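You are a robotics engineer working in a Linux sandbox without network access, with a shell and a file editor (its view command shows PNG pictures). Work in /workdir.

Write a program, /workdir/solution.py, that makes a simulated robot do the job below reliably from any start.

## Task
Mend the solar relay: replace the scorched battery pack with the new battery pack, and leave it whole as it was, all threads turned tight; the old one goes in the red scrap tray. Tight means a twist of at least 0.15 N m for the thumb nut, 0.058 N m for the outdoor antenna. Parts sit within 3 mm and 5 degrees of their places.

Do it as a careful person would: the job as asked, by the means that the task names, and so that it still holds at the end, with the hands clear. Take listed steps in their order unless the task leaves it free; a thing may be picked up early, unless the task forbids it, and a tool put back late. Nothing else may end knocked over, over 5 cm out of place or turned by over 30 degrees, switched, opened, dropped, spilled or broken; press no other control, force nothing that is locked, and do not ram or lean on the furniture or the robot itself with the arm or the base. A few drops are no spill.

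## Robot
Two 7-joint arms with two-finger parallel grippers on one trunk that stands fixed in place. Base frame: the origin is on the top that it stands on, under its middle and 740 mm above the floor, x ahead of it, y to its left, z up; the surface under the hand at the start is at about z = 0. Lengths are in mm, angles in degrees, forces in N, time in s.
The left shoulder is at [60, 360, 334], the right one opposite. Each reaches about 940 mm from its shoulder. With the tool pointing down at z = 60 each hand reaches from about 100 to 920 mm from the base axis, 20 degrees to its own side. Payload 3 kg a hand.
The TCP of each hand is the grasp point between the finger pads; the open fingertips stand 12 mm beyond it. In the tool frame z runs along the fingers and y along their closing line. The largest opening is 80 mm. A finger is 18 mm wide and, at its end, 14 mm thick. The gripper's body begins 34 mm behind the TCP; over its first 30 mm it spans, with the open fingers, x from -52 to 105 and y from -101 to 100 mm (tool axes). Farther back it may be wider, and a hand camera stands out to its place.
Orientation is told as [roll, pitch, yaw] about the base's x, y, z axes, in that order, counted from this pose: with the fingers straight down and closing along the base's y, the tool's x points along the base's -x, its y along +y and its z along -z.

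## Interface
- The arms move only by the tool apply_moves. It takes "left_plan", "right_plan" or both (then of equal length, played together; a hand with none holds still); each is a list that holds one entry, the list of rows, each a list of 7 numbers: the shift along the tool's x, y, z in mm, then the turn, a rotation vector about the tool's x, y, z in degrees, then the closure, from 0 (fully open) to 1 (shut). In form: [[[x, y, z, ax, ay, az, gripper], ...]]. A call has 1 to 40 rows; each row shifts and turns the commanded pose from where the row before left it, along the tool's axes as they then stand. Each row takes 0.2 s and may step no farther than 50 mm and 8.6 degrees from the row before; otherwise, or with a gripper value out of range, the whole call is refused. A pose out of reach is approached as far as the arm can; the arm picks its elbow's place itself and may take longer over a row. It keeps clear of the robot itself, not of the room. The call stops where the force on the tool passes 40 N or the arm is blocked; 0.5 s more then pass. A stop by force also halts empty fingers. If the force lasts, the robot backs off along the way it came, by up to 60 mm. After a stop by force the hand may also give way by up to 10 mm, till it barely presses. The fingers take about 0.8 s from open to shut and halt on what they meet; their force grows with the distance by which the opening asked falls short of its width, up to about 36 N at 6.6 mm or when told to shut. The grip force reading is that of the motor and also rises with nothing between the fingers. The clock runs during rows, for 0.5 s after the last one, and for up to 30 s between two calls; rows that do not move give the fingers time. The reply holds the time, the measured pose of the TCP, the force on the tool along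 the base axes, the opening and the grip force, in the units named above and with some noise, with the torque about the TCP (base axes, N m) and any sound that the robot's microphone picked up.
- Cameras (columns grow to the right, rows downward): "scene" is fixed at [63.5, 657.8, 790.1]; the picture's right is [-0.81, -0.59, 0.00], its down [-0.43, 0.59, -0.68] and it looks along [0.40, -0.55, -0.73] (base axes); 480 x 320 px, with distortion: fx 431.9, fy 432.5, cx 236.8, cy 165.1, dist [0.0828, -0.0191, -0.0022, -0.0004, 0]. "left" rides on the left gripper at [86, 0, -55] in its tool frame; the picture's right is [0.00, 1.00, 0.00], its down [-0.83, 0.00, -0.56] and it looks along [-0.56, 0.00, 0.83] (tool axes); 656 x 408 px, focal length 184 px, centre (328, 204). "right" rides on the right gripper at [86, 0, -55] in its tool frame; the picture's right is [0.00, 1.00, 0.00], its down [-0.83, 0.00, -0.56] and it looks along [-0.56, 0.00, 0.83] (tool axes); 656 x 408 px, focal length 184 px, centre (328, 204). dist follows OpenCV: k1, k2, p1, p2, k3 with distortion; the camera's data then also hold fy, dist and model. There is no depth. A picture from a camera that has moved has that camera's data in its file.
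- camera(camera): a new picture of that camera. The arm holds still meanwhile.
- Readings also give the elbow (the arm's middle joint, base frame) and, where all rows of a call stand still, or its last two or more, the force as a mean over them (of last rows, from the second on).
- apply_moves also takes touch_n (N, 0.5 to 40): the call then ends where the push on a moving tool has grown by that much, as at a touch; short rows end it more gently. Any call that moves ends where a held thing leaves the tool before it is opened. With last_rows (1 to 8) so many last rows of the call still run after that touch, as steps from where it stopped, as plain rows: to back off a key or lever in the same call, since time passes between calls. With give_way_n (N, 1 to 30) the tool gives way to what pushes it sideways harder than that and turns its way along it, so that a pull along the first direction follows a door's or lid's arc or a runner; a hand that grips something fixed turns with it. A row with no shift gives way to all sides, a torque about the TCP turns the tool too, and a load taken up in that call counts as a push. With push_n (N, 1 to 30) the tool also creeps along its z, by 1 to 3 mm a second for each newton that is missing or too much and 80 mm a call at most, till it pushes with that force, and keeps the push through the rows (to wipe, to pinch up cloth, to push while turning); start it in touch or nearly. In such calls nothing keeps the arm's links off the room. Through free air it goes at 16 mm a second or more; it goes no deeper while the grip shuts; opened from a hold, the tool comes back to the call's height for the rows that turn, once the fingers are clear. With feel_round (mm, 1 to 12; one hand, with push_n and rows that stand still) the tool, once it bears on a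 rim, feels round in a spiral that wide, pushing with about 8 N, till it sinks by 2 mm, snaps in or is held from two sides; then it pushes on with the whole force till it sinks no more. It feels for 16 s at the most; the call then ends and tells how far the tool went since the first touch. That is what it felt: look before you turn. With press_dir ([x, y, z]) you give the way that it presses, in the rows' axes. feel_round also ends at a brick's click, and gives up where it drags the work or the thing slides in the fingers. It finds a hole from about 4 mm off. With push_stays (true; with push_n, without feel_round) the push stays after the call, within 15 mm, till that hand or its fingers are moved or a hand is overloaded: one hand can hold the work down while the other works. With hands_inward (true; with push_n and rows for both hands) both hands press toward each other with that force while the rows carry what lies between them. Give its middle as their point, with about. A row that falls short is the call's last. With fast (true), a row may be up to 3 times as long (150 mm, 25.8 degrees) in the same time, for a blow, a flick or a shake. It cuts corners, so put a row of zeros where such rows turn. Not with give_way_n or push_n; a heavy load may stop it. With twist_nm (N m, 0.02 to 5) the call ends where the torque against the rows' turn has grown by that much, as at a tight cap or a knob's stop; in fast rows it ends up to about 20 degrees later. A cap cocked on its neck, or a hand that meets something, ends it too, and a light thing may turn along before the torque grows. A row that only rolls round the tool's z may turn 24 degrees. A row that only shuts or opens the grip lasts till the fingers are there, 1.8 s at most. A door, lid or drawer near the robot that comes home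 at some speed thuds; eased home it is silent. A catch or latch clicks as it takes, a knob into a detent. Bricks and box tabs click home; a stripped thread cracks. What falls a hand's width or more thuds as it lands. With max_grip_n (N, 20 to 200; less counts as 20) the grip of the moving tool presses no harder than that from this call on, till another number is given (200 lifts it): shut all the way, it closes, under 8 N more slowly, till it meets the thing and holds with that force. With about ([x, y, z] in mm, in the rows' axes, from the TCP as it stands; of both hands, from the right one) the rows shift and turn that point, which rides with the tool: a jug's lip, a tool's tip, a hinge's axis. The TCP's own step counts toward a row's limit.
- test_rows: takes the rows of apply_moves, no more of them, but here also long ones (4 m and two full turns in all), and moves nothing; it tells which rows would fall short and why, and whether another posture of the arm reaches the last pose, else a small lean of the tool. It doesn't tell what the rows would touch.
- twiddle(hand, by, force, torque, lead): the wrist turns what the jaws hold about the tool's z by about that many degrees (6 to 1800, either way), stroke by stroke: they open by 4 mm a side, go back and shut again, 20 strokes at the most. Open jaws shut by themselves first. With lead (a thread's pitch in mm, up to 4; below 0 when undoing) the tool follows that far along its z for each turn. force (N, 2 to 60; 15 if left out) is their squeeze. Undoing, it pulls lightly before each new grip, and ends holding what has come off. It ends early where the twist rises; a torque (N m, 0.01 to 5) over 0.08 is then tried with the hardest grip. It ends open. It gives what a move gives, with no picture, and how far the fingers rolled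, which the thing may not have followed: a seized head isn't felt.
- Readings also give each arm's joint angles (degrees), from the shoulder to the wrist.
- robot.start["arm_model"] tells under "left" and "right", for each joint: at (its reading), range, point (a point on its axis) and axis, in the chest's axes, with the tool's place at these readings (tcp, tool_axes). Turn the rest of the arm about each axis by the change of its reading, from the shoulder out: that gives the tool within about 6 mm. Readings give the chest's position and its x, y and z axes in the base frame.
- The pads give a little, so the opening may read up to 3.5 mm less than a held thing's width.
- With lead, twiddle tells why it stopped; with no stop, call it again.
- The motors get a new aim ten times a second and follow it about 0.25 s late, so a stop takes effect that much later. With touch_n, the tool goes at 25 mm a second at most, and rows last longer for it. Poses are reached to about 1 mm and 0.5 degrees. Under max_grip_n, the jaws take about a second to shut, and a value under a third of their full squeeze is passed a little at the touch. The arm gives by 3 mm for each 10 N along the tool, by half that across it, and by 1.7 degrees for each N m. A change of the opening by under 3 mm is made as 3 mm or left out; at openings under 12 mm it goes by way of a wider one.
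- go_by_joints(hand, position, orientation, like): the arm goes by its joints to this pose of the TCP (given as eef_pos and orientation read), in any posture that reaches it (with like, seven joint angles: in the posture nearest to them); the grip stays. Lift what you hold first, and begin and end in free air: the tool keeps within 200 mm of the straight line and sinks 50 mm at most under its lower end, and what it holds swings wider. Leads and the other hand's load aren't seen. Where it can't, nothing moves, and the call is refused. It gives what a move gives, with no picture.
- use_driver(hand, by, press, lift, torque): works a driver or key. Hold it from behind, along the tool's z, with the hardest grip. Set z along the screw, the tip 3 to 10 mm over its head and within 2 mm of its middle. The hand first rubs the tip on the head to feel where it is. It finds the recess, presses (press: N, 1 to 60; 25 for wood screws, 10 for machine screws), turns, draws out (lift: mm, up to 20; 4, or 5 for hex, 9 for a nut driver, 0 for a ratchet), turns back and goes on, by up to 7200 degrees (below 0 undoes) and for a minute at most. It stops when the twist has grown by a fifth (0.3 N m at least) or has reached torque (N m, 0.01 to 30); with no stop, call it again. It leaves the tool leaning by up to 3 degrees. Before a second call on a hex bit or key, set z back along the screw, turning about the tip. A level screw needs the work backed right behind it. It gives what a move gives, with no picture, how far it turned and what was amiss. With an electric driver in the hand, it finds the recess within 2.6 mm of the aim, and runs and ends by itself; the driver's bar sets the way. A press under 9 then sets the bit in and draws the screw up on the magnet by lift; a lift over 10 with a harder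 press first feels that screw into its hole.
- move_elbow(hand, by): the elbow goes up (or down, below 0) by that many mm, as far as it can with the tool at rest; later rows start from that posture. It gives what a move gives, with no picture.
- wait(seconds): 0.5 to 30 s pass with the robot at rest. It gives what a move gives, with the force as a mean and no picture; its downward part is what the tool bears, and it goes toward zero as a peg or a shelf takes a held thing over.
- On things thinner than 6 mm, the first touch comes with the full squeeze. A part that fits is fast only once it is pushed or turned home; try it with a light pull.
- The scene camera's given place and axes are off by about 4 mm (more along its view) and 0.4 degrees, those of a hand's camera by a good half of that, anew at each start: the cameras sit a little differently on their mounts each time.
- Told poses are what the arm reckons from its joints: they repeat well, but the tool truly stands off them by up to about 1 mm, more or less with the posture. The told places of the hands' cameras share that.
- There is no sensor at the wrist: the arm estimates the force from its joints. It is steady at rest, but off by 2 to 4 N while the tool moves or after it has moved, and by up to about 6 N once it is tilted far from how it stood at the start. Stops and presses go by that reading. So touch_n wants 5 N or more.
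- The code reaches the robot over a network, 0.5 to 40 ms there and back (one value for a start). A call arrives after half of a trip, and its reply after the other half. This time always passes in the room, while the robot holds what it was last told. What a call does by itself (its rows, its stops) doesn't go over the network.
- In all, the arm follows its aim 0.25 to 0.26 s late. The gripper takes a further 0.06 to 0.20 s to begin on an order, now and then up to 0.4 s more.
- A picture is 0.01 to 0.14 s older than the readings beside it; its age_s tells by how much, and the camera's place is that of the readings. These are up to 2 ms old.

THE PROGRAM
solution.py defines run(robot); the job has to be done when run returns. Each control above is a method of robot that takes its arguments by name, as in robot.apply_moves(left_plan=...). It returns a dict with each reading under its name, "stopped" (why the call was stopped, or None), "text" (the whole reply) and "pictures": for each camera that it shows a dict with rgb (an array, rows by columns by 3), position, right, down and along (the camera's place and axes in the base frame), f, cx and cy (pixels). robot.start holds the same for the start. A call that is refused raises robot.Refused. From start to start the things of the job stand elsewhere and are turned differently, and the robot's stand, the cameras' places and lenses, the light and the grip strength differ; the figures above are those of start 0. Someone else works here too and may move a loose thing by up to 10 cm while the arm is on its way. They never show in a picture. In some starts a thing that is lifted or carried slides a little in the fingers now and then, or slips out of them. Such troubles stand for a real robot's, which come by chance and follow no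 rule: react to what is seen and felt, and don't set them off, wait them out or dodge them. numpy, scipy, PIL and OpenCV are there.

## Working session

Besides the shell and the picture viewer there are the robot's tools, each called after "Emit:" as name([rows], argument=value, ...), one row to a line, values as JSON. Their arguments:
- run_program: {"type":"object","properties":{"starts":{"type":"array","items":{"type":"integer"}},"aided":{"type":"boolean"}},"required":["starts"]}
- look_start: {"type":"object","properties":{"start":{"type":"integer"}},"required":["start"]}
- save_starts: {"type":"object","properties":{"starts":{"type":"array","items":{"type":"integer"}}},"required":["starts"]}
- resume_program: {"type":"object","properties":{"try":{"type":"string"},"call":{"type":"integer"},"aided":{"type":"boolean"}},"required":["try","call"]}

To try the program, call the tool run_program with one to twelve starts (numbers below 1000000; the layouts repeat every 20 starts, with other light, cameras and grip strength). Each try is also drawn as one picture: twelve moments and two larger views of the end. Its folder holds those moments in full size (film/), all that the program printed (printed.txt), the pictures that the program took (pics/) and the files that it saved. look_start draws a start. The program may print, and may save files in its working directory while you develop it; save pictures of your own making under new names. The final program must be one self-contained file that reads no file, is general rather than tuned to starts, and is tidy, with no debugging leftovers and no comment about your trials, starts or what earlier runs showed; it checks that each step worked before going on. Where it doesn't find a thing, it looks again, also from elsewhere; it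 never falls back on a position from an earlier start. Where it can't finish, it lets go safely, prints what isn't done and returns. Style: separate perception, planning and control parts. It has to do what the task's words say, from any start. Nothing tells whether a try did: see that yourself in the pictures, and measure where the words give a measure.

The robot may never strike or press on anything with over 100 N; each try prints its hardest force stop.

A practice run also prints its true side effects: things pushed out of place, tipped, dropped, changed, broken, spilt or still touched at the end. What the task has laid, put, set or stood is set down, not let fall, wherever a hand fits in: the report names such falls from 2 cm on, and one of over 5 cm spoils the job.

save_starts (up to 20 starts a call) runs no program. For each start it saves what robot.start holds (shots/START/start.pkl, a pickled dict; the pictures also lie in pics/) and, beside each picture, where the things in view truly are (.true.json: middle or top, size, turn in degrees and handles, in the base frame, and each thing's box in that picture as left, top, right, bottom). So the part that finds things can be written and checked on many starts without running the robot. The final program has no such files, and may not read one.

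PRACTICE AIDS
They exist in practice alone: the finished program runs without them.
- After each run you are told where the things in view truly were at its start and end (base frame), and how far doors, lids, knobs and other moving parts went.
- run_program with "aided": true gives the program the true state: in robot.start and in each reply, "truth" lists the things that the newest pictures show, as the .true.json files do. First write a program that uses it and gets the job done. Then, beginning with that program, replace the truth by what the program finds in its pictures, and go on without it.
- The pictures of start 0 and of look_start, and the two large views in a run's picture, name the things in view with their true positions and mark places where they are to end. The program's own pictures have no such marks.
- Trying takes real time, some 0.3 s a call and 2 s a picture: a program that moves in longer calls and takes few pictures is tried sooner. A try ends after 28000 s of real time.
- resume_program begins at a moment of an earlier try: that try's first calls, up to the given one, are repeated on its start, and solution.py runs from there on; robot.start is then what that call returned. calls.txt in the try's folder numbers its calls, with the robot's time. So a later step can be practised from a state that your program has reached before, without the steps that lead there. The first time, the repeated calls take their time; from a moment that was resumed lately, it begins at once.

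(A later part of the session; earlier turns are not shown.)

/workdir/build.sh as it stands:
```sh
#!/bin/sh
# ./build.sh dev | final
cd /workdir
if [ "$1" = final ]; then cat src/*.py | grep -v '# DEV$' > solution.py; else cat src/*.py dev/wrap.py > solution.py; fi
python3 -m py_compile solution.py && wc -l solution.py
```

```bash
cd /workdir && cat src/20_vision.py src/22_search.py src/24_table.py
```

```text
# =============================================================================
# Perception
# =============================================================================

WOOD_RGB = np.array([0.61, 0.50, 0.35], np.float32)


def band(value, low, high, soft):
    """1 between low and high, fading to 0 over `soft` on either side."""
    return np.clip(np.minimum(value - low, high - value) / soft + 1, 0, 1)


def balance(rgb):
    """Remove colour cast and exposure, with the table's wood as the reference."""
    image = rgb.astype(np.float32) / 255
    hue, sat, val = cv2.split(cv2.cvtColor(image, cv2.COLOR_RGB2HSV))
    wood = (hue > 24) & (hue < 48) & (sat > 0.33) & (sat < 0.68) & (val > 0.25)
    if wood.mean() < 0.02:
        return image
    return image * (WOOD_RGB / np.median(image[wood], axis=0))


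def classify(image):
    """How well each pixel fits each colour class, from 0 to 1."""
    hue, sat, val = cv2.split(cv2.cvtColor(image, cv2.COLOR_RGB2HSV))
    warm = wrap(hue)
    chroma = sat * val
    fit = np.zeros((HAND + 1, *hue.shape), np.float32)
    fit[WOOD] = band(warm, 29, 42, 5) * band(sat, 0.33, 0.55, 0.1) * band(val, 0.33, 9, 0.12)
    fit[GREY] = fit[WHITE] = band(sat, -1, 0.17, 0.12) * band(val, 0.3, 9, 0.12)
    fit[DARK] = band(val, -1, 0.22, 0.12) * band(chroma, -1, 0.06, 0.05)
    shade = val / cv2.dilate(val, np.ones((9, 9))).clip(0.1)
    fit[HOLE] = np.maximum(band(val, -1, 0.22, 0.1), band(shade, -1, 0.5, 0.2))
    fit[BLUE] = band(hue, 210, 240, 14) * band(sat, 0.42, 9, 0.22) * band(chroma, 0.1, 9, 0.075)
    fit[NAVY] = band(hue, 205, 260, 25) * band(chroma, 0.05, 0.22, 0.04) * band(val, -1, 0.45, 0.15)
    fit[RED] = band(warm, -15, 6, 7) * band(sat, 0.42, 9, 0.17)
    fit[ORANGE] = band(warm, 14, 25, 5) * band(sat, 0.62, 9, 0.1)
    fit[BROWN] = np.maximum(band(warm, 14, 32, 5) * band(chroma, 0.04, 0.19, 0.04) * band(val, -1, 0.5, 0.1),
                            band(warm, 14, 37, 4) * band(chroma, 0.04, 9, 0.04) * band(val, -1, 0.28, 0.06))
    fit[PAPER] = np.maximum(fit[WHITE], band(warm, 37, 60, 4) * band(sat, -1, 0.38, 0.1) * band(val, 0.3, 9, 0.1))
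    fit[YELLOW] = band(warm, 36, 55, 8) * band(sat, 0.5, 9, 0.25)
    return fit


class View:
    """One picture of a hand camera, with the hand that blocks part of it."""

    def __init__(self, picture, mount, tcp, opening):
        self.image = balance(picture["rgb"])
        self.fit = classify(self.image)
        axes = Rotation.from_matrix(np.column_stack([picture["right"], picture["down"], picture["along"]]))
        self.hand = Thing("hand", hand_model(opening), Pose(axes.as_matrix() @ CAMERA_IN_TOOL.R.T, tcp))
        self.told = self.hand.pose @ CAMERA_IN_TOOL
        self.focal = picture["f"]
        self.middle = np.array([picture["cx"], picture["cy"]]) - 0.5
        self.size = np.array(self.image.shape[1::-1])
        self.mount = mount

    @property
    def camera(self):
        return self.told @ self.mount.error

    def project(self, points):
        local = self.camera.inverse() @ points
        depth = np.maximum(local[..., 2:], 1.0)
        return local[..., :2] / depth * self.focal + self.middle

    def rays(self, pixels):
        return unit(np.c_[(pixels - self.middle) / self.focal, np.ones(len(pixels))] @ self.camera.R.T)

    def contains(self, pixels, margin=0):
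        return ((pixels >= margin) & (pixels <= self.size - 1 - margin)).all(-1)

    def fit_at(self, colours, pixels):
        index = np.clip(np.rint(pixels), 0, self.size - 1).astype(int)
        return self.fit[colours, index[..., 1], index[..., 0]]

    def cast(self, pixels, things):
        """What should show at these pixels: distance, colour class and index of the thing."""
        origin, rays = self.camera.t, self.rays(pixels)
        distance, colour, owner = np.full(len(rays), np.inf), np.full(len(rays), WOOD), np.full(len(rays), -1)
        for index, thing in enumerate([*things, self.hand]):
            start, local = thing.pose.inverse() @ origin, rays @ thing.pose.R
            for solid in thing.model.solids:
                to_centre = solid.centre - start
                near = np.flatnonzero(to_centre @ to_centre - (local @ to_centre) ** 2 < solid.radius ** 2)
                if not len(near):
                    continue
                reach, face = solid.hit(start, local[near])
                first = reach < distance[near]
                seen = near[first]
                distance[seen], owner[seen] = reach[first], index
                colour[seen] = solid.colour_at(start + local[seen] * reach[first, None], face[first] == 1)
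        return distance, colour, owner


class Mount:
    """How a camera truly sits, relative to the place that is told for it."""

    def __init__(self):
        self.error, self.known = Pose(), False

    def vector(self):
        return np.r_[self.error.t, Rotation.from_matrix(self.error.R).as_rotvec(degrees=True)]


def outline(view, things, others):
    """Points where `things` should show a change of colour, with their direction in the picture."""
    parts = []
    for thing in things:
        model = thing.model
        towards = thing.pose.inverse() @ view.camera.t - model.points
        rim = (towards * model.left).sum(1) * (towards * model.right).sum(1) < 0
        parts.append(np.c_[thing.pose @ model.points[rim], model.tangents[rim] @ thing.pose.R.T])
    points, tangents = np.hsplit(np.vstack(parts), 2)
    pixels = view.project(points)
    along = unit(view.project(points + 0.1 * tangents) - pixels)
    normals = np.c_[along[:, 1], -along[:, 0]]
    keep = view.contains(pixels, 4)
    points, pixels, normals = points[keep], pixels[keep], normals[keep]
    sides = np.vstack([pixels - 0.6 * normals, pixels + 0.6 * normals])
    distance, colour, _ = [a.reshape(2, -1) for a in view.cast(sides, [*things, *others])]
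    own = np.linalg.norm(points - view.camera.t, axis=1)
    keep = (distance.min(0) > own * 0.975 - 1) & (colour[0] != colour[1]) & (colour.max(0) <= ANY)
    return points[keep], pixels[keep], normals[keep], colour[:, keep]


def trace(view, pixels, normals, colours, reach):
    """Find each expected change of colour along its normal: offset in pixels and confidence."""
    steps = np.arange(-reach - 2.5, reach + 2.75, 0.5)
    line = (pixels[:, None] + steps[:, None] * normals[:, None]).astype(np.float32)
    aside = 0.8 * np.c_[-normals[:, 1], normals[:, 0]].astype(np.float32)[:, None]
    profile = sum(cv2.remap(view.image, line + k * aside, None, cv2.INTER_LINEAR, borderMode=cv2.BORDER_REPLICATE)
                  for k in (-1, 0, 1)) / 3
    change = profile[:, 6:-4] - profile[:, 4:-6]
    grey = change.mean(2, keepdims=True)
    strength = np.sqrt((grey ** 2).sum(2) + 3 * ((change - grey) ** 2).sum(2))
    lead = view.fit_at(colours[0][:, None], line) - view.fit_at(colours[1][:, None], line)
    right_way = np.clip(lead[:, 2:-8] - lead[:, 8:-2], 0, 1)
    for alike in ((BROWN, WOOD), (BROWN, PAPER), (WHITE, GREY)):
        right_way[np.isin(colours, alike).all(0)] = 1
    offsets = steps[5:-5]
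    peak = np.zeros(strength.shape, bool)
    peak[:, 1:-1] = (strength[:, 1:-1] >= strength[:, :-2]) & (strength[:, 1:-1] > strength[:, 2:])
    merit = peak * right_way * np.minimum(strength / 0.08, 1) * strength ** 0.25
    best = np.clip((merit * np.exp(-0.5 * (offsets / reach) ** 2)).argmax(1), 1, len(offsets) - 2)
    row = np.arange(len(best))
    before, here, after = (strength[row, best + k] for k in (-1, 0, 1))
    shift = np.clip(0.5 * (before - after) / np.minimum(before - 2 * here + after, -1e-6), -0.5, 0.5)
    confidence = (peak * right_way * np.minimum(strength / 0.08, 1))[row, best]
    return offsets[best] + 0.5 * shift, confidence


def sensitivity(view, points, normals, pivot):
    """Pixels along the normals per mm and degree of the thing (base axes) and of the mount."""
    camera = view.camera
    local = camera.inverse() @ points
    slope = np.c_[normals, -(normals * local[:, :2]).sum(1) / local[:, 2]] * (view.focal / local[:, 2:])
    world = slope @ camera.R.T
    return np.c_[world, np.radians(np.cross(points - pivot, world)), -slope, -np.radians(np.cross(local, slope))]


class Fit:
    """The outcome of fitting: the move that lays the things on the pictures, and how well.

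    edges, area: the shares of the outline and of the colours that match. evidence: below 1 if little is in view.
    """

    def __init__(self, things, move, edges, area, evidence):
        self.move, self.edges, self.area = move, edges, area
        self.count = round(100 * evidence)  # DEV
        self.things = [thing.at(move @ thing.pose) for thing in things]
        self.pose = self.things[0].pose
        self.quality = edges * area * min(1.0, evidence)


def best(*fits):
    return max(fits, key=lambda fit: fit.quality)


RESTING = (30, 30, 0.02, 0.02, 0.02, 30)
STILL = (3, 3, 0.02, 0.02, 0.02, 6)
SEATED = (1.5, 1.5, 1, 1.5, 1.5, 5)
LIFTED = (3, 3, 3, 2, 2, 6)
FREE = (30, 30, 10, 8, 8, 30)
IN_HAND = (4, 0.6, 4, 1, 4, 1.5)
ROUND_IN_HAND = (0.25, 0.25, 3, 0.2, 0.3, 0.02)
MOUNT_SPREAD = np.array([2.5, 2.5, 3.5, 0.2, 0.2, 0.2])


def fit_pose(things, views, others=(), spread=RESTING, axes=None, reaches=(7, 4, 2.5, 2), calibrate=False):
    """Move `things` as one body till their outlines lie on the pictures' edges.

    spread: how far the body may be from its pose along and about `axes` (base axes if None).
    calibrate: fit the camera's mount too, which takes views from several sides.
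    """
    axes = np.eye(3) if axes is None else axes
    frame = np.kron(np.eye(2), axes)
    firm = np.r_[1 / np.square(spread), 1 / MOUNT_SPREAD ** 2 if calibrate else np.full(6, 1e12)]
    pivot, state, move = things[0].centre, np.zeros(12), Pose()
    mount = views[0].mount
    if calibrate:
        state[6:] = mount.vector()
    edges = evidence = 0
    for reach in reaches:
        rows, offsets, trust = [], [], []
        for view in views:
            points, pixels, normals, colours = outline(view, [t.at(move @ t.pose) for t in things], others)
            if len(points):
                offset, confidence = trace(view, pixels, normals, colours, reach)
                rows.append(sensitivity(view, points, normals, move @ pivot))
                offsets.append(offset)
                trust.append(confidence)
        if not rows:
            return Fit(things, move, 0, 0, 0)
        evidence = sum(min(1, len(offset) / 12) for offset in offsets) / min(2, len(views))
        rows, offsets, trust = np.vstack(rows), np.concatenate(offsets), np.concatenate(trust)
        rows[:, :6] = rows[:, :6] @ frame
        noise = 0.3 * math.sqrt(max(1.0, len(offsets) / (30 * len(views))))
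        step = np.zeros(12)
        for scale in np.geomspace(reach, max(0.5, reach / 5), 6):
            weight = trust / (1 + ((offsets - rows @ step) / scale) ** 2) ** 2 / noise ** 2
            step = np.linalg.solve(rows.T * weight @ rows + np.diag(firm), rows.T @ (weight * offsets) - firm * state)
        state += step
        R = turn(axes @ state[3:6])
        move = Pose(R, pivot + axes @ state[:3] - R @ pivot)
        if calibrate:
            mount.error = Pose(turn(state[9:]), state[6:9])
        edges = np.mean((np.abs(offsets - rows @ step) < 0.9) & (trust > 0.25))
    return Fit(things, move, edges, agreement([t.at(move @ t.pose) for t in things], views, others), evidence)


def fit_mount(things, views, others):
    return fit_pose(things, views, others, reaches=(9, 7, 5, 4, 3, 2, 2), calibrate=True)


def agreement(things, views, others=()):
    """How well the pictures show the colours that `things` should have, from 0 to 1."""
    total, count = np.zeros(HAND + 1), np.zeros(HAND + 1)
    corners = np.vstack([t.pose @ t.model.corners for t in things])
    for view in views:
        frame = np.clip(view.project(corners), 0, view.size - 1)
        low, high = frame.min(0), frame.max(0)
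        step = max(1.0, math.sqrt(np.prod(high - low) / 2500))
        pixels = np.mgrid[low[0]:high[0]:step, low[1]:high[1]:step].reshape(2, -1).T
        _, colour, owner = view.cast(pixels, [*things, *others])
        mine = (owner >= 0) & (owner < len(things)) & (colour < ANY)
        np.add.at(total, colour[mine], view.fit_at(colour[mine], pixels[mine]))
        np.add.at(count, colour[mine], 1)
    weight = np.sqrt(count)
    return float((total / np.maximum(count, 1)) @ weight / weight.sum()) if count.any() else 0.0


CAMERA_IN_TOOL = Pose(turn([0, -34.23, 0]) @ turn([0, 0, 90]), (85.7, 0, -54.2))


def hand_model(opening):
    """What the gripper hides from its own camera, a little oversize, in the tool frame."""
    solids = [box(HAND, 58, 220, -90, -32, traced=False)]
    for side in (1, -1):
        def cut(z, inner, outer):
            return rect(21, outer - inner, z, 0, side * (opening / 2 + (inner + outer) / 2))
        solids += [Solid(HAND, cut(-10, -1.5, 20), cut(13.5, -1.5, 16), traced=False),
                   Solid(HAND, cut(-26, 14, 38), cut(-8, 2, 20), traced=False),
                   Solid(HAND, cut(-36, 8, 42), cut(-22, 8, 36), traced=False)]
    return Model(solids)


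def resting(model, R):
    """The pose in which a model, turned by R, lies on the table with its middle over the origin."""
    corners = model.corners @ R.T
    middle = R @ model.centre
    return Pose(R, (-middle[0], -middle[1], -corners[:, 2].min()))


def probes(things):
    """Sample points for a quick test of a pose: places, normals, colour classes and weights.

    Points with a negative weight lie just outside the outline, where the main colour has to end.
    """
    random = np.random.default_rng(0)
    points, normals, colours = [], [], []
    solids = [(thing.pose, solid) for thing in things for solid in thing.model.solids]
    areas = [[np.linalg.norm(np.cross(f, np.roll(f, -1, 0)).sum(0)) for f in s.faces] for _, s in solids]
    density = 1500 / sum(map(sum, areas))
    for (pose, solid), sizes in zip(solids, areas):
        for index, (face, normal) in enumerate(zip(solid.faces, solid.normals @ pose.R.T)):
            if normal[2] > -0.3:
                n = random.poisson(sizes[index] * density * (0.4 + max(0, normal[2])))
                local = random.dirichlet(np.full(len(face), 1.5 / len(face)), n) @ face
                local += 0.1 * (face.mean(0) - local)
                points.append(pose @ local)
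                normals.append(np.tile(normal, (n, 1)))
                colours.append(solid.colour_at(local, np.full(n, index == 1)))
    points, normals, colours = np.vstack(points), np.vstack(normals), np.concatenate(colours)
    bare = colours < ANY
    for pose, solid in solids:
        bare &= ((pose.inverse() @ (points + 2 * normals)) @ solid.normals.T > solid.offsets).any(1)
    chosen, weights = [], []
    for colour in np.unique(colours[bare]):
        own = random.permutation(np.flatnonzero(bare & (colours == colour)))
        chosen += list(own[:24])
        weights += [len(own) ** 0.3 / len(own[:24])] * len(own[:24])
    body = things[0].pose @ things[0].model.corners
    angles = np.arange(12) * np.pi / 6
    outward = np.c_[np.cos(angles), np.sin(angles), np.zeros(12)]
    planes = ConvexHull(body[:, :2]).equations
    slope = outward[:, :2] @ planes[:, :2].T
    reach = np.where(slope > 1e-6, -planes[:, 2] / np.maximum(slope, 1e-6), np.inf).min(1)
    foot = outward * (reach + 4 + 0.06 * things[0].model.radius)[:, None]
    return (np.vstack([points[chosen], foot, foot + (0, 0, body[:, 2].max())]),
            np.vstack([normals[chosen], outward, -outward]),
            np.r_[colours[chosen], np.full(24, things[0].model.colour)], np.r_[weights, np.full(24, -1.0)])


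def usable_pixels(view, others, colour):
    """Mask of the pixels that show neither the hand nor a known thing that could be mistaken."""
    columns, rows = view.size // 4
    pixels = np.mgrid[:rows, :columns][::-1].reshape(2, -1).T * 4 + 1.5
    _, colours, owner = view.cast(pixels, others)

    def enlarged(mask):
        mask = cv2.dilate(mask.reshape(rows, columns).astype(np.uint8), np.ones((2, 2), np.uint8))
        return cv2.resize(mask, tuple(int(n) for n in view.size), interpolation=cv2.INTER_NEAREST) > 0

    printed = [i for i, thing in enumerate(others) if thing.model is LEAFLET]
    hidden = enlarged((colours == HAND) | (colours == colour) | np.isin(owner, printed))
    if colour == WHITE:
        bright = (view.image.max(2) * 200).clip(0, 255).astype(np.uint8)
        hidden |= enlarged(colours == GREY) & (cv2.absdiff(bright, cv2.medianBlur(bright, 41)) < 20)
        hidden |= enlarged((colours == PAPER) | (colours == GLOSSY))
    return ~hidden


def look_up(view, layer, points):
    """Values of a per-pixel layer where these points show; 0 outside the picture."""
    pixels = view.project(points)
    index = np.clip(np.rint(pixels), 0, view.size - 1).astype(int)
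    return layer[index[..., 1], index[..., 0]] * view.contains(pixels)


def quick_scores(probe, places, yaw, views, masks):
    """How well the sample points match the pictures at each place, for one yaw."""
    points, normals, colours, weights = probe
    R = turn([0, 0, yaw]).T
    points, normals = (places[:, None] + points @ R).astype(np.float32), normals @ R
    total, seen = np.zeros(len(places)), np.zeros(len(places))
    for view, mask in zip(views, masks):
        facing = ((view.camera.t - points) * normals).sum(-1) > 0
        valid = facing & look_up(view, mask, points)
        match = view.fit_at(colours, view.project(points)) * valid
        inner, outer = np.maximum(weights, 0), np.maximum(-weights, 0)
        share = (valid @ inner) / np.maximum(facing @ inner, 1e-6)
        score = match @ inner / np.maximum(valid @ inner, 1e-6) - 0.6 * (match @ outer) / np.maximum(valid @ outer, 1)
        total += score * share ** 2
        seen += share ** 2
    return total / (seen + 0.3)


def square(middle, span, step):
    """Places on the table round a middle."""
    grid = np.mgrid[-span:span:step, -span:span:step].reshape(2, -1).T + middle[:2]
    return np.c_[grid, np.zeros(len(grid))]


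def climb(probe, place, yaw, step, views, masks):
    """From a place and yaw, go uphill in the quick score by fine steps. Returns the score and the pose."""
    for _ in range(4):
        close = place + np.mgrid[-2:3, -2:3, :1].reshape(3, -1).T * step / 3
        scores = {turned: quick_scores(probe, close, turned, views, masks) for turned in yaw + np.arange(-6, 7, 3)}
        yaw = max(scores, key=lambda turned: scores[turned].max())
        before, place = place, close[scores[yaw].argmax()]
        if np.abs(place - before).max() < step / 2:
            break
    return scores[yaw].max(), Pose.flat(*place, yaw)


def turned_round(things):
    """A body turned by half a turn about the upright through its first thing."""
    axis = Pose.flat(*things[0].centre[:2])
    return [thing.at(axis @ Pose.flat(0, 0, 0, 180) @ axis.inverse() @ thing.pose) for thing in things]


def search(things, views, others, middle, span, ways=None, lift=None, spread=RESTING, tries=5, yaws=None):
    """Look for `things`, one rigid body, up to `span` from a place. Returns the fits, the best first.

    ways: poses in which it may lie, if not as now. lift: raises places on the table to where it may rest.
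    yaws: those that it may have, 10 degrees apart, if not all.
    """
    model = things[0].model
    step = max(3.5, model.radius / 10)
    grid = lift(square(middle, span, step)) if lift else square(middle, span, step)
    masks = [usable_pixels(view, others, model.colour) for view in views]
    blurred = [cv2.blur(view.fit[model.colour] * mask, (5, 5)) for view, mask in zip(views, masks)]
    guesses, effort = [], max(45000, 270000 // len(ways or [None]))
    for lying in ways or [Pose.flat(0, 0, things[0].pose.t[2])]:
        body = [t.at(lying @ things[0].pose.inverse() @ t.pose) for t in things]
        probe = probes(body)
        main = probe[0][(probe[2] == model.colour) & (probe[3] > 0)][:12]
        axis = np.r_[0, 0, main[:, 2].mean()]
        spots = grid[:, None] + axis + (main - axis) * np.linspace(0.1, 0.9, len(main))[:, None]
        hits = sum(look_up(view, layer, spots).mean(1) for view, layer in zip(views, blurred))
        share = hits / (0.3 + sum(look_up(view, mask, spots).mean(1) for view, mask in zip(views, masks)))
        period = model.period if abs(lying.R[2, 2]) > 0.99 else 360
        turns = np.arange(0, max(1, period), 10) if yaws is None or not period else yaws
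        likely = np.argsort(-share)[:effort // len(turns)]
        places = grid[likely[share[likely] > 0.12]]
        if not len(places):
            continue
        scores = np.array([quick_scores(probe, places, yaw, views, masks) for yaw in turns])
        for rank in range(tries):
            i, j = np.unravel_index(scores.argmax(), scores.shape)
            score, place = climb(probe, places[j], turns[i], step, views, masks)
            guesses.append((score * (1 if rank else 1.2), [t.at(place @ t.pose) for t in body]))
            near = np.linalg.norm(places - places[j], axis=1) < min(0.6 * model.radius, 3 * step + 2 * rank * step)
            scores[np.ix_(np.abs(wrap(turns - turns[i], 10 * len(turns))) < 45, near)] = -1
    guesses.sort(key=lambda guess: -guess[0])
    fits = [fit_pose(body, views, others, spread, reaches=(6, 4, 3, 2))
            for score, body in guesses[:tries + 3 * len(ways or ())] if score > 0.45 * guesses[0][0] > 0]
    if fits and yaws is None and model.period == 360:
        fits.append(fit_pose(turned_round(best(*fits).things), views, others, spread, reaches=(6, 4, 3, 2)))
    return sorted(fits, key=lambda fit: -fit.quality)


CELL = 4.0
CORNER = np.array([-100.0, -700.0])
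CELLS = np.mgrid[:250, :375].transpose(1, 2, 0) * CELL + CORNER


def cell_values(raster, points):
    index = np.clip(np.rint((points[..., :2] - CORNER) / CELL), 0, np.array(raster.shape) - 1).astype(int)
    return raster[index[..., 0], index[..., 1]]


def grown(raster, by):
    size = 2 * round(by / CELL) + 1
    return cv2.dilate(raster, cv2.getStructuringElement(cv2.MORPH_ELLIPSE, (size, size)) if size > 3 else None)


def tops(thing):
    """Raster of how high a thing stands over the table."""
    near = np.linalg.norm(CELLS - thing.centre[:2], axis=-1) < thing.model.radius + CELL
    sky = np.r_[thing.centre[:2], 1e5]
    rays = unit(np.c_[CELLS[near], np.zeros(near.sum())] - sky)
    reach = np.min([solid.hit(thing.pose.inverse() @ sky, rays @ thing.pose.R)[0]
                    for solid in thing.model.solids], axis=0)
    raster = np.zeros(CELLS.shape[:2], np.float32)
    raster[near] = np.maximum(sky[2] + reach * rays[:, 2], 0)
    return raster


def surroundings(wood):
    """Raster of the robot's own posts, of the wall behind the table and of what may stand beside it."""
    raster = np.max([tops(fixture) for fixture in FIXTURES], axis=0)
    sides = np.flatnonzero(wood.sum(0) > 25)
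    raster[:, :sides[0]] = raster[:, sides[-1]:] = 320
    raster[np.flatnonzero(wood.sum(1) > 20)[-1] - 3:] = 2000
    return raster


def height_map(things, around):
    """Raster of how high anything stands over the table, a little oversize."""
    raster = np.max([around, *[grown(tops(thing), 4) if thing.model is LEAFLET else tops(thing)
                               for thing in things]], axis=0)
    return grown(raster + np.float32(3) * (raster > 0), 4)


def plausibility(thing, surface):
    """How likely a thing lies as it does on a raster of heights: it is neither sunk in nor left to fall."""
    points = thing.pose @ thing.model.skin
    sunk = (points[:, 2] < cell_values(-grown(-surface, 4), points) - 3).mean()
    feet = points[points[:, 2] < cell_values(grown(surface, 4), points) + 2.5] - thing.centre
    borne = len(feet) > 0 and (feet @ ring(1, 0).T).max(0).min() > -2
    return (1 if borne else 0.75) * (1 - sunk) ** 2


def bare_wood(views):
    """Raster of the table top: true where some picture shows bare wood."""
    points = np.dstack([CELLS, np.zeros(CELLS.shape[:2])])
    seen = [look_up(view, cv2.blur(view.fit[WOOD], (3, 3)) * usable_pixels(view, [], HAND), points) for view in views]
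    wood = (np.max(seen, axis=0) > 0.5).astype(np.uint8)
    return cv2.morphologyEx(wood, cv2.MORPH_OPEN, np.ones((3, 3), np.uint8)) > 0


def find_leaflet(wood, views):
    """The standing leaflet hides a strip of wood, with bare wood before it and at both ends."""
    along = np.linspace(-200, 200, 21)
    hidden = np.array([(x, y, 0) for x in along for y in (-90, -70, -40)])
    before = np.array([(x, -103, 0) for x in along])
    beside = np.array([(x, y, 0) for x in (-220, 220) for y in (-100, -90, -75)])
    places = CELLS[110:230:2, 50:300:2].reshape(-1, 2)
    best, pose = 0.0, None
    for yaw in range(-130, -49, 2):
        share = [cell_values(wood, places[:, None] + (Pose.flat(0, 0, 0, yaw) @ points)[:, :2]).mean(1)
                 for points in (hidden, before, beside)]
        score = (1 - share[0]) ** 2 * share[1] * (0.2 + 0.8 * share[2])
        if score.max() > best:
            best, pose = score.max(), Pose.flat(*places[score.argmax()], 0, yaw)
    if best < 0.35:
        return None
    return fit_pose([Thing("leaflet", LEAFLET, pose)], views, reaches=(12, 8, 5, 3)).things[0]
```

```bash
cd /workdir && ./build.sh dev && time python3 dev/displace.py all 2>&1 | tail -20; cat dev/wrap.py; cat dev/x_drop.py; cat dev/ev.sh; cat dev/drops.sh
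```

```text
2330 solution.py
/047_start1115 30 RELAY relay 10 0
/047_start1116 38 RELAY relay 10 0
/047_start1116 38 RELAY relay 10 0
/047_start1117 30 RELAY relay 9 0
/047_start1117 34 RELAY relay 9 0
/047_start1117 50 RELAY relay 10 0
/047_start1117 50 RELAY relay 10 0
/047_start1118 30 RELAY relay 9 0
/047_start1119 30 RELAY relay 10 0
/047_start1124 42 RELAY relay 10 0
RELAY cover right/wrong/unseen/hidden [191, 1, 2, 0]
RELAY relay right/wrong/unseen/hidden [168, 33, 3, 0]
new pack right/wrong/unseen/hidden [48, 0, 0, 0]
clamp right/wrong/unseen/hidden [40, 0, 0, 0]
sleeve right/wrong/unseen/hidden [73, 0, 0, 5]
board right/wrong/unseen/hidden [42, 0, 0, 0]
cover right/wrong/unseen/hidden [40, 0, 0, 0]
thumb nut right/wrong/unseen/hidden [69, 0, 0, 7]
antenna right/wrong/unseen/hidden [38, 0, 0, 0]
old pack right/wrong/unseen/hidden [6, 0, 0, 0]


# ---- development only ----
import pickle as _pk, time as _tm
_LOG = open('log.txt', 'w')
def log(*a):
    print(*[np.round(x, 1).tolist() if isinstance(x, np.ndarray) else round(float(x), 2) if isinstance(x, (float, np.floating)) else x for x in a], file=_LOG); _LOG.flush()
_NAMES = {'relay': 'relay base', 'cover': 'solar cover', 'tray': 'red scrap tray', 'new pack': 'new batt', 'old pack': 'scorched', 'board': 'board', 'sleeve': 'sleeve', 'clamp': 'clamp', 'thumb nut': 'thumb nut', 'antenna': 'antenna'}
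_HALF = {'relay': 38, 'cover': 37.5, 'tray': 12, 'new pack': 10, 'old pack': 10, 'board': 6, 'sleeve': 7, 'clamp': 7.5, 'thumb nut': 8, 'antenna': 48}
def report(tag, name, fit, thing):
    c = fit.pose @ (0, 0, _HALF[name]); out = []
    ts = [t for t in PROXY.truth or [] if _NAMES[name] in t['name'] and 'centre' in t]
    if ts:
        t = min(ts, key=lambda t: np.linalg.norm(c - t['centre']))
        out = ['ERR', c - t['centre'], round(wrap(fit.pose.yaw - t['yaw'], thing.model.period), 1) if thing.model.period else '-', 'tilt', t['tilt']]
    log('  ', tag, name, 'q', fit.quality, 'e', fit.edges, 'n', fit.count, 'moved', fit.pose.t - thing.pose.t, round(fit.move.yaw, 1), 'tilt', round(fit.pose.tilt, 1), *out)
def snapshot(job, view):
    s = job.scene
    PROXY.pics[-1].update(mount=(view.mount.error.R, view.mount.error.t), base=(s.base.pose.R, s.base.pose.t), tray=(s.tray.pose.R, s.tray.pose.t), leaflet=s.leaflet and (s.leaflet.pose.R, s.leaflet.pose.t), parts=[(p.where, p.pose.R, p.pose.t) for p in s.parts])
    _pk.dump(PROXY.pics, open('pics.pkl', 'wb'))
class _Proxy:
    def __init__(s, r):
        s.r = r; s.start = r.start; s.Refused = r.Refused; s.n = 0; s.last = r.start; s.truth = r.start.get('truth', []); s.pics = []
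    def __getattr__(s, name):
        f = getattr(s.r, name)
        def call(**k):
            try: rep = f(**k); s.n += 1
            except s.Refused as e: log('REFUSED', name, str(e)[:300]); raise
            if 'truth' in rep: s.truth = rep['truth']
            if name == 'camera':
                h = k['camera']; p = rep['pictures'][h]
                s.pics.append(dict(n=s.n, side=h, position=list(p['position']), truth=rep.get('truth'), pos=s.last.get(h+'_eef_pos'), ori=s.last.get(h+'_orientation'), w=s.last.get(h+'_grip_width')))
                log(f'#{s.n} pic {len(s.pics) - 1}')
            elif name == 'test_rows':
                log(f'#{s.n} test', '' if 'fall short' not in rep['text'] else rep['text'][:400])
            else:
                s.last = rep
                h = k.get('hand') or ('left' if 'left_plan' in k else 'right' if 'right_plan' in k else getattr(s, 'h', 'right')); s.h = h
                ex = [x[:200].replace("the force on the tool changed by as much as was asked; the commanded pose now lies on the row's line, as far along as the tool got", 'TOUCH') for x in rep['text'].split('\n') if not x.startswith(('clock', 'left_', 'right_', 'chest', 'left joints', 'right joints'))]
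                log(f'#{s.n}', name[:2], h[0], rep['clock'], *rep[h+'_eef_pos'], '|', *rep[h+'_orientation'], 'F', *rep.get(h+'_mean force', rep[h+'_contact_force']), 'T', rep[h+'_wrist_torque'][2], 'w', rep[h+'_grip_width'], 'J', round(rep[h+'_joint angles'][2]), round(rep[h+'_joint angles'][6]), *[f'{a[:5]}={b}' for a, b in k.items() if 'plan' not in a and a != 'hand'], *ex)
            return rep
        return call
import io as _io, base64 as _b64, zlib as _zl
LAST = 99
RESUME = None
class _Pk(_pk.Pickler):
    def persistent_id(s, o):
        if isinstance(o, _Proxy): return 'PROXY'
        if isinstance(o, Model):
            return next((k for k, v in globals().items() if v is o), None)
        if isinstance(o, type) and globals().get(o.__name__) is o: return o.__name__
class _Un(_pk.Unpickler):
    def persistent_load(s, k): return globals()[k]
_bring, _step = Job.bring, [0]
def _brought(job, part, goal, *a):
    if a: log('== make room', part.name); return _bring(job, part, goal, *a)
    _step[0] += 1
    if RESUME and _step[0] < RESUME[0]: return
    if _step[0] > LAST: raise Trouble('enough')
    f = _io.BytesIO()
    for a in job.arms: a.reply = {k: v for k, v in a.reply.items() if k not in ('pictures', 'arm_model', 'truth')}
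    for p in job.scene.parts: p.__dict__.pop('leaning_grips', None)
    _Pk(f).dump(job.__dict__)
    _pk.dump((_step[0], PROXY.n, _b64.b64encode(_zl.compress(f.getvalue()))), open(f'step{_step[0]}.pkl', 'wb'))
    log('=====', _step[0], part.name, goal, 'call', PROXY.n, 't', round(PROXY.last['clock']))
    _bring(job, part, goal)
Job.bring = _brought
_run = run
def run(robot):
    global PROXY
    PROXY = _Proxy(robot)
    if RESUME:
        PROXY.n = RESUME[1]
        def init(job, robot):
            _init(job, PROXY_DUMMY()); job.__dict__.update(_Un(_io.BytesIO(_zl.decompress(_b64.b64decode(RESUME[2])))).load())
            fresh = relay_parts(); job.scene.around = surroundings(job.scene.wood)
            for a in job.arms:
                a.reach = Reach(a.side); a.robot = PROXY
                if len(RESUME) > 3:
                    a.reply = PROXY.r.apply_moves(**{a.side + '_plan': [[[0] * 6 + [0.6]]]}); a.opening = a.width
                    a._take_measured(a.reach.yaw_at(a.read('eef_pos'), a.read('joint angles')[6]))
            for p, q in zip(job.scene.parts, fresh): p.__dict__.update({k: v for k, v in q.__dict__.items() if k not in ('pose', 'where') and True})
        _init = Job.__init__
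        class PROXY_DUMMY:
            start = {f'{h}_{k}': v for h in ('left', 'right') for k, v in dict(eef_pos=[500, 0, 300], orientation=[0, 0, 0], grip_width=80, **{'joint angles': [0] * 7}).items()}
            Refused = robot.Refused
        Job.__init__ = init; Job.survey = Job.choose_arms = lambda job: None
    try:
        _run(PROXY)
    except Exception:
        import traceback; log(traceback.format_exc()); raise

import random as _rd
DROP_P, DROP_STEPS, DROP_ROWS = 0.3, None, (3, 16)
_drop = dict(left=None, step=0, job=None, rng=None)
_take_up, _play = Job.take_up, Arm.play
def _taken(job, part, grip):
    _drop['job'] = job
    if _drop['rng'] is None: _drop['rng'] = _rd.Random(str(PROXY.start['right_eef_pos']) + str(PROXY.start['left_eef_pos']) + SALT)
    _drop['left'] = None
    if _drop['step'] != _step[0]:
        _drop['step'] = _step[0]
        if _drop["rng"].random() < DROP_P or _step[0] in (DROP_STEPS or ()):
            _drop['left'] = _drop['rng'].randint(*DROP_ROWS)
    _take_up(job, part, grip)
def _played(arm, stances, **g):
    job = _drop['job']
    if job and job.load and _drop['left'] is not None and not g:
        k = _drop['left']
        if k < len(stances):
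            _drop['left'] = None
            part = stances[:k + 3]
            rows, arm.commanded = arm._rows(part); arm.stance = np.array(part[-1], float)
            for r in rows[k:]: r[6] = max(0, 1 - (arm.width + 8) / 80)
            rows += [[0] * 6 + [rows[-1][6]]] * 3
            arm.reply = arm.robot.apply_moves(**{f'{arm.side}_plan': [rows]})
            log('DROP', job.load.name, 'from', part[k][:3])
            raise Lost()
        _drop['left'] -= len(stances)
    return _play(arm, stances, **g)
Job.take_up, Arm.play = _taken, _played
SALT = ''
#!/bin/sh
# notable events of a run
for d in "$@"; do echo "--- $d"; awk '/^=====/{s=$0;p=0} /RETRY|LOST|BLOCKED|TROUBLE|NOT SEATED|locate|settled (astray|studs)|refused|pick (blocked|missed)|make room|REFUSED|  twist |felt|  weak [^h]|Traceback|thud|crack/{if(!p){print s;p=1};print substr($0,1,170)}' $d/log.txt | uniq | head -${N:-24}; done
#!/bin/sh
# steps with a drop, condensed
for d in "$@"; do echo "--- $d"; awk '/^=====/{s=$2;p=0} /^DROP|^LOST/{if(!p)printf "\nS%s ",s;p=1} p&&/^DROP/{printf "%s ",$0} p&&/^   locate/{sub(/.* q /,"q");sub(/ e .*\] -?[0-9.]+ tilt/," t");printf "{%s} ",$0} p&&/settled/{printf "%s ",$2} p&&/plan pick/{printf "pick(c%s) ",$(NF-1)} p&&/plan put/{printf "put(%s t%d) ",$3,$NF} p&&/^(RETRY|LOST|BLOCKED|NOT SEATED|== make)|pick (blocked|missed)/{printf "%s ",($1=="pick"?$2:$1)} /TROUBLE|Error/{printf "\n!! S%s %s",s,$0}END{print ""}' $d/log.txt | grep -v '^$' | cut -c1-${W:-420}; done
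real	3m0.179s
user	2m58.603s
sys	0m0.681s
```

Emit:
run_program(starts=[3112,3113,3114,3115,3116,3117,3118,3119,4106,4107,4108,4109])

```text
start 3112: the program ran to its end; ended at 880 s after 530 calls; force stops 0; side effects: none; picture: runs/055_start3112/film.png
truly, at the start (base frame, mm): relay base middle [280.0, 54.0, 38.0], turned -122.0 degrees; solar cover middle [280.0, 54.0, 47.0], turned -122.0 degrees; new battery pack middle [361.0, 225.0, 10.0], turned 145.0 degrees; thumb nut middle [304.0, 91.0, 75.0], turned -122.0 degrees; thumb nut middle [257.0, 17.0, 75.0], turned -122.0 degrees; outdoor antenna middle [339.0, 99.0, 115.0], turned -122.0 degrees; red scrap tray top [445.0, -264.0, 4.0], turned -105.0 degrees; red scrap tray middle [445.0, -264.0, 12.0], turned -105.0 degrees; leaflet middle [549.0, 72.0, 133.0], turned -95.0 degrees
truly, at the end (base frame, mm): relay base middle [280.0, 57.0, 38.0], turned -116.0 degrees; solar cover middle [280.0, 58.0, 47.0], turned -116.0 degrees; new battery pack middle [280.0, 57.0, 20.0], turned -116.0 degrees; thumb nut middle [300.0, 96.0, 75.0], turned 148.0 degrees; thumb nut middle [261.0, 17.0, 75.0], turned 150.0 degrees; outdoor antenna middle [334.0, 108.0, 115.0], turned 116.0 degrees; scorched battery pack middle [445.0, -263.0, 14.0], turned -105.0 degrees; red scrap tray top [445.0, -264.0, 4.0], turned -105.0 degrees
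The relay is mended.

start 3113: the program ran to its end; ended at 903 s after 556 calls; force stops 0; side effects: none; picture: runs/055_start3113/film.png
truly, at the start (base frame, mm): relay base middle [279.0, 93.0, 38.0], turned -136.0 degrees; solar cover middle [279.0, 93.0, 47.0], turned -136.0 degrees; new battery pack middle [290.0, 276.0, 10.0], turned 172.0 degrees; thumb nut middle [310.0, 123.0, 75.0], turned -136.0 degrees; thumb nut middle [247.0, 62.0, 75.0], turned -136.0 degrees; outdoor antenna middle [347.0, 123.0, 115.0], turned -136.0 degrees; red scrap tray top [341.0, -278.0, 4.0], turned -93.0 degrees; leaflet middle [569.0, -28.0, 133.0], turned -102.0 degrees
truly, at the end (base frame, mm): relay base middle [278.0, 89.0, 38.0], turned -133.0 degrees; solar cover middle [278.0, 89.0, 47.0], turned -133.0 degrees; thumb nut middle [308.0, 121.0, 75.0], turned 171.0 degrees; thumb nut middle [248.0, 57.0, 75.0], turned 154.0 degrees; outdoor antenna middle [345.0, 122.0, 115.0], turned 90.0 degrees; scorched battery pack middle [341.0, -277.0, 14.0], turned -124.0 degrees; red scrap tray top [341.0, -278.0, 4.0], turned -93.0 degrees
The relay is mended.

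start 3114: the program ran to its end; ended at 984 s after 585 calls; force stops 0; side effects: none; picture: runs/055_start3114/film.png
truly, at the start (base frame, mm): relay base middle [365.0, 67.0, 38.0], turned -93.0 degrees; solar cover middle [365.0, 67.0, 47.0], turned -93.0 degrees; new battery pack middle [432.0, 249.0, 10.0], turned 156.0 degrees; thumb nut middle [367.0, 111.0, 75.0], turned -93.0 degrees; thumb nut middle [362.0, 23.0, 75.0], turned -93.0 degrees; outdoor antenna middle [395.0, 135.0, 115.0], turned -93.0 degrees; red scrap tray top [324.0, -364.0, 4.0], turned -79.0 degrees; leaflet middle [657.0, -48.0, 133.0], turned -96.0 degrees; red scrap tray middle [324.0, -364.0, 12.0], turned -79.0 degrees
truly, at the end (base frame, mm): relay base middle [369.0, 70.0, 38.0], turned -97.0 degrees; solar cover middle [370.0, 69.0, 47.0], turned -97.0 degrees; thumb nut middle [375.0, 114.0, 75.0], turned -178.0 degrees; thumb nut middle [363.0, 26.0, 75.0], turned -147.0 degrees; outdoor antenna middle [404.0, 136.0, 115.0], turned 124.0 degrees; scorched battery pack middle [322.0, -345.0, 14.0], turned -80.0 degrees; red scrap tray top [324.0, -364.0, 4.0], turned -79.0 degrees
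The relay is mended.

start 3115: the program ran to its end; ended at 897 s after 566 calls; force stops 0; side effects: none; picture: runs/055_start3115/film.png
truly, at the start (base frame, mm): relay base middle [319.0, 29.0, 38.0], turned -82.0 degrees; solar cover middle [319.0, 29.0, 47.0], turned -82.0 degrees; new battery pack middle [445.0, 34.0, 10.0], turned 46.0 degrees; thumb nut middle [312.0, 73.0, 75.0], turned -82.0 degrees; thumb nut middle [325.0, -14.0, 75.0], turned -82.0 degrees; outdoor antenna middle [334.0, 102.0, 115.0], turned -82.0 degrees; red scrap tray top [533.0, -307.0, 4.0], turned -121.0 degrees; leaflet middle [610.0, 44.0, 133.0], turned -92.0 degrees; red scrap tray middle [533.0, -307.0, 12.0], turned -121.0 degrees
truly, at the end (base frame, mm): relay base middle [321.0, 30.0, 38.0], turned -80.0 degrees; solar cover middle [321.0, 30.0, 47.0], turned -80.0 degrees; thumb nut middle [313.0, 73.0, 75.0], turned -66.0 degrees; thumb nut middle [329.0, -13.0, 75.0], turned 166.0 degrees; outdoor antenna middle [334.0, 103.0, 115.0], turned 137.0 degrees; scorched battery pack middle [533.0, -307.0, 14.0], turned -121.0 degrees; red scrap tray top [533.0, -307.0, 4.0], turned -121.0 degrees
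The relay is mended.

start 3116: the program ran to its end; ended at 900 s after 552 calls; force stops 0; side effects: none; picture: runs/055_start3116/film.png
truly, at the start (base frame, mm): relay base middle [380.0, -44.0, 38.0], turned -36.0 degrees; solar cover middle [380.0, -44.0, 47.0], turned -36.0 degrees; new battery pack middle [400.0, 131.0, 10.0], turned -150.0 degrees; thumb nut middle [344.0, -18.0, 75.0], turned -36.0 degrees; thumb nut middle [416.0, -70.0, 75.0], turned -36.0 degrees; outdoor antenna middle [338.0, 18.0, 115.0], turned -36.0 degrees; red scrap tray top [387.0, -317.0, 4.0], turned -94.0 degrees; leaflet middle [609.0, 32.0, 133.0], turned -87.0 degrees; red scrap tray middle [387.0, -317.0, 12.0], turned -94.0 degrees
truly, at the end (base frame, mm): relay base middle [381.0, -42.0, 38.0], turned -41.0 degrees; solar cover middle [382.0, -42.0, 47.0], turned -41.0 degrees; thumb nut middle [347.0, -13.0, 75.0], turned -95.0 degrees; thumb nut middle [414.0, -70.0, 75.0], turned -102.0 degrees; outdoor antenna middle [345.0, 24.0, 115.0], turned 112.0 degrees; scorched battery pack middle [387.0, -320.0, 14.0], turned -95.0 degrees; red scrap tray top [387.0, -317.0, 4.0], turned -94.0 degrees
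The relay is mended.

start 3117: the program ran to its end; ended at 898 s after 542 calls; force stops 0; side effects: none; picture: runs/055_start3117/film.png
truly, at the start (base frame, mm): relay base middle [230.0, 84.0, 38.0], turned -177.0 degrees; solar cover middle [230.0, 84.0, 47.0], turned -177.0 degrees; new battery pack middle [349.0, 268.0, 10.0], turned 113.0 degrees; thumb nut middle [274.0, 87.0, 75.0], turned -177.0 degrees; thumb nut middle [186.0, 82.0, 75.0], turned -177.0 degrees; outdoor antenna middle [301.0, 62.0, 115.0], turned -177.0 degrees; red scrap tray top [313.0, -301.0, 4.0], turned -90.0 degrees; leaflet middle [612.0, 149.0, 133.0], turned -92.0 degrees
truly, at the end (base frame, mm): relay base middle [230.0, 84.0, 38.0], turned -173.0 degrees; solar cover middle [230.0, 84.0, 47.0], turned -173.0 degrees; new battery pack middle [230.0, 84.0, 20.0], turned -173.0 degrees; thumb nut middle [273.0, 89.0, 75.0], turned 157.0 degrees; thumb nut middle [186.0, 78.0, 75.0], turned 123.0 degrees; outdoor antenna middle [302.0, 66.0, 115.0], turned 55.0 degrees; scorched battery pack middle [320.0, -280.0, 14.0], turned -179.0 degrees; red scrap tray top [313.0, -301.0, 4.0], turned -90.0 degrees
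The relay is mended.

start 3118: the program ran to its end; ended at 1018 s after 610 calls; force stops 0; side effects: none; picture: runs/055_start3118/film.png
truly, at the start (base frame, mm): relay base middle [256.0, 120.0, 38.0], turned -137.0 degrees; solar cover middle [256.0, 120.0, 47.0], turned -137.0 degrees; new battery pack middle [419.0, 260.0, 10.0], turned -118.0 degrees; thumb nut middle [289.0, 150.0, 75.0], turned -137.0 degrees; thumb nut middle [224.0, 90.0, 75.0], turned -137.0 degrees; outdoor antenna middle [325.0, 149.0, 115.0], turned -137.0 degrees; red scrap tray top [291.0, -342.0, 4.0], turned -60.0 degrees; leaflet middle [553.0, -23.0, 133.0], turned -102.0 degrees
truly, at the end (base frame, mm): relay base middle [257.0, 118.0, 38.0], turned -135.0 degrees; solar cover middle [257.0, 118.0, 47.0], turned -134.0 degrees; new battery pack middle [257.0, 118.0, 20.0], turned -135.0 degrees; thumb nut middle [288.0, 149.0, 75.0], turned -120.0 degrees; thumb nut middle [226.0, 87.0, 75.0], turned 137.0 degrees; outdoor antenna middle [325.0, 150.0, 115.0], turned 98.0 degrees; scorched battery pack middle [305.0, -360.0, 14.0], turned -30.0 degrees; red scrap tray top [291.0, -342.0, 4.0], turned -60.0 degrees
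The relay is mended.

start 3119: the program ran to its end; ended at 893 s after 548 calls; force stops 0; side effects: none; picture: runs/055_start3119/film.png
truly, at the start (base frame, mm): relay base middle [284.0, -34.0, 38.0], turned -114.0 degrees; solar cover middle [284.0, -34.0, 47.0], turned -114.0 degrees; new battery pack middle [147.0, 80.0, 10.0], turned -9.0 degrees; thumb nut middle [302.0, 7.0, 75.0], turned -114.0 degrees; thumb nut middle [267.0, -74.0, 75.0], turned -114.0 degrees; outdoor antenna middle [337.0, 20.0, 115.0], turned -114.0 degrees; red scrap tray top [480.0, -237.0, 4.0], turned -120.0 degrees; leaflet middle [559.0, 94.0, 133.0], turned -96.0 degrees; red scrap tray middle [480.0, -237.0, 12.0], turned -120.0 degrees
truly, at the end (base frame, mm): relay base middle [284.0, -30.0, 38.0], turned -113.0 degrees; solar cover middle [284.0, -30.0, 47.0], turned -113.0 degrees; scorched battery pack middle [480.0, -237.0, 14.0], turned -121.0 degrees; red scrap tray top [480.0, -237.0, 4.0], turned -120.0 degrees
The relay is mended.

start 4106: the program ran to its end; ended at 960 s after 597 calls; force stops 0; side effects: none; picture: runs/055_start4106/film.png
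truly, at the start (base frame, mm): relay base middle [336.0, 65.0, 38.0], turned -119.0 degrees; solar cover middle [336.0, 65.0, 47.0], turned -119.0 degrees; new battery pack middle [445.0, 211.0, 10.0], turned -9.0 degrees; thumb nut middle [357.0, 103.0, 75.0], turned -119.0 degrees; thumb nut middle [314.0, 26.0, 75.0], turned -119.0 degrees; outdoor antenna middle [392.0, 113.0, 115.0], turned -119.0 degrees; red scrap tray top [367.0, -178.0, 4.0], turned -38.0 degrees; leaflet middle [598.0, -187.0, 133.0], turned -86.0 degrees
truly, at the end (base frame, mm): relay base middle [336.0, 64.0, 38.0], turned -117.0 degrees; solar cover middle [336.0, 65.0, 47.0], turned -118.0 degrees; new battery pack middle [336.0, 64.0, 20.0], turned -117.0 degrees; thumb nut middle [356.0, 103.0, 75.0], turned -92.0 degrees; thumb nut middle [315.0, 25.0, 75.0], turned 149.0 degrees; outdoor antenna middle [391.0, 114.0, 115.0], turned 110.0 degrees; scorched battery pack middle [368.0, -177.0, 14.0], turned -38.0 degrees; red scrap tray top [367.0, -178.0, 4.0], turned -38.0 degrees
The relay is mended.

start 4107: the program ran to its end; ended at 926 s after 558 calls; force stops 0; side effects: none; picture: runs/055_start4107/film.png
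truly, at the start (base frame, mm): relay base middle [262.0, -135.0, 38.0], turned -112.0 degrees; solar cover middle [262.0, -135.0, 47.0], turned -112.0 degrees; new battery pack middle [338.0, 163.0, 10.0], turned 31.0 degrees; thumb nut middle [279.0, -94.0, 75.0], turned -112.0 degrees; thumb nut middle [246.0, -176.0, 75.0], turned -112.0 degrees; outdoor antenna middle [312.0, -80.0, 115.0], turned -112.0 degrees; red scrap tray top [227.0, -377.0, 4.0], turned -103.0 degrees; leaflet middle [559.0, -13.0, 133.0], turned -90.0 degrees; red scrap tray middle [227.0, -377.0, 12.0], turned -103.0 degrees
truly, at the end (base frame, mm): relay base middle [261.0, -130.0, 38.0], turned -112.0 degrees; solar cover middle [262.0, -130.0, 47.0], turned -112.0 degrees; thumb nut middle [277.0, -89.0, 75.0], turned 169.0 degrees; thumb nut middle [245.0, -171.0, 75.0], turned 158.0 degrees; outdoor antenna middle [311.0, -75.0, 115.0], turned 99.0 degrees; scorched battery pack middle [236.0, -352.0, 14.0], turned -131.0 degrees; red scrap tray top [227.0, -377.0, 4.0], turned -103.0 degrees
The relay is mended.

start 4108: the program ran to its end; ended at 1128 s after 776 calls; force stops 0; side effects: none; picture: runs/055_start4108/film.png
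truly, at the start (base frame, mm): relay base middle [386.0, 166.0, 38.0], turned -85.0 degrees; solar cover middle [386.0, 166.0, 47.0], turned -85.0 degrees; new battery pack middle [303.0, 365.0, 10.0], turned 140.0 degrees; thumb nut middle [382.0, 210.0, 75.0], turned -85.0 degrees; thumb nut middle [389.0, 122.0, 75.0], turned -85.0 degrees; outdoor antenna middle [406.0, 238.0, 115.0], turned -85.0 degrees; red scrap tray top [362.0, -110.0, 4.0], turned -106.0 degrees; leaflet middle [597.0, 183.0, 133.0], turned -80.0 degrees; red scrap tray middle [362.0, -110.0, 12.0], turned -106.0 degrees
truly, at the end (base frame, mm): relay base middle [384.0, 162.0, 38.0], turned -85.0 degrees; solar cover middle [157.0, 133.0, 37.0], turned -80.0 degrees; new battery pack middle [384.0, 162.0, 20.0], turned -85.0 degrees; thumb nut middle [429.0, 4.0, 8.0], turned 157.0 degrees; thumb nut middle [269.0, 69.0, 8.0], turned 116.0 degrees; outdoor antenna middle [311.0, 200.0, 16.0], turned 92.0 degrees
Not done: the cover could not be brought to the relay (the cover does not go into its slot); the antenna is not known to be fitted; the thumb nut is not known to be fitted; the thumb nut is not known to be fitted; the cover is not known to be fitted

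start 4109: the program ran to its end; ended at 1028 s after 622 calls; force stops 0; side effects: none; picture: runs/055_start4109/film.png
truly, at the start (base frame, mm): relay base middle [209.0, -123.0, 38.0], turned -123.0 degrees; solar cover middle [209.0, -123.0, 47.0], turned -123.0 degrees; new battery pack middle [197.0, 105.0, 10.0], turned 70.0 degrees; thumb nut middle [233.0, -86.0, 75.0], turned -123.0 degrees; thumb nut middle [185.0, -160.0, 75.0], turned -123.0 degrees; outdoor antenna middle [269.0, -78.0, 115.0], turned -123.0 degrees; red scrap tray top [378.0, -341.0, 4.0], turned -84.0 degrees; leaflet middle [588.0, 48.0, 133.0], turned -90.0 degrees; red scrap tray middle [378.0, -341.0, 12.0], turned -84.0 degrees
truly, at the end (base frame, mm): relay base middle [205.0, -118.0, 38.0], turned -125.0 degrees; solar cover middle [205.0, -118.0, 47.0], turned -124.0 degrees; thumb nut middle [230.0, -82.0, 75.0], turned 146.0 degrees; thumb nut middle [180.0, -154.0, 75.0], turned 156.0 degrees; outdoor antenna middle [266.0, -75.0, 115.0], turned 111.0 degrees; scorched battery pack middle [376.0, -323.0, 14.0], turned -83.0 degrees; red scrap tray top [378.0, -341.0, 4.0], turned -84.0 degrees
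The relay is mended.
```

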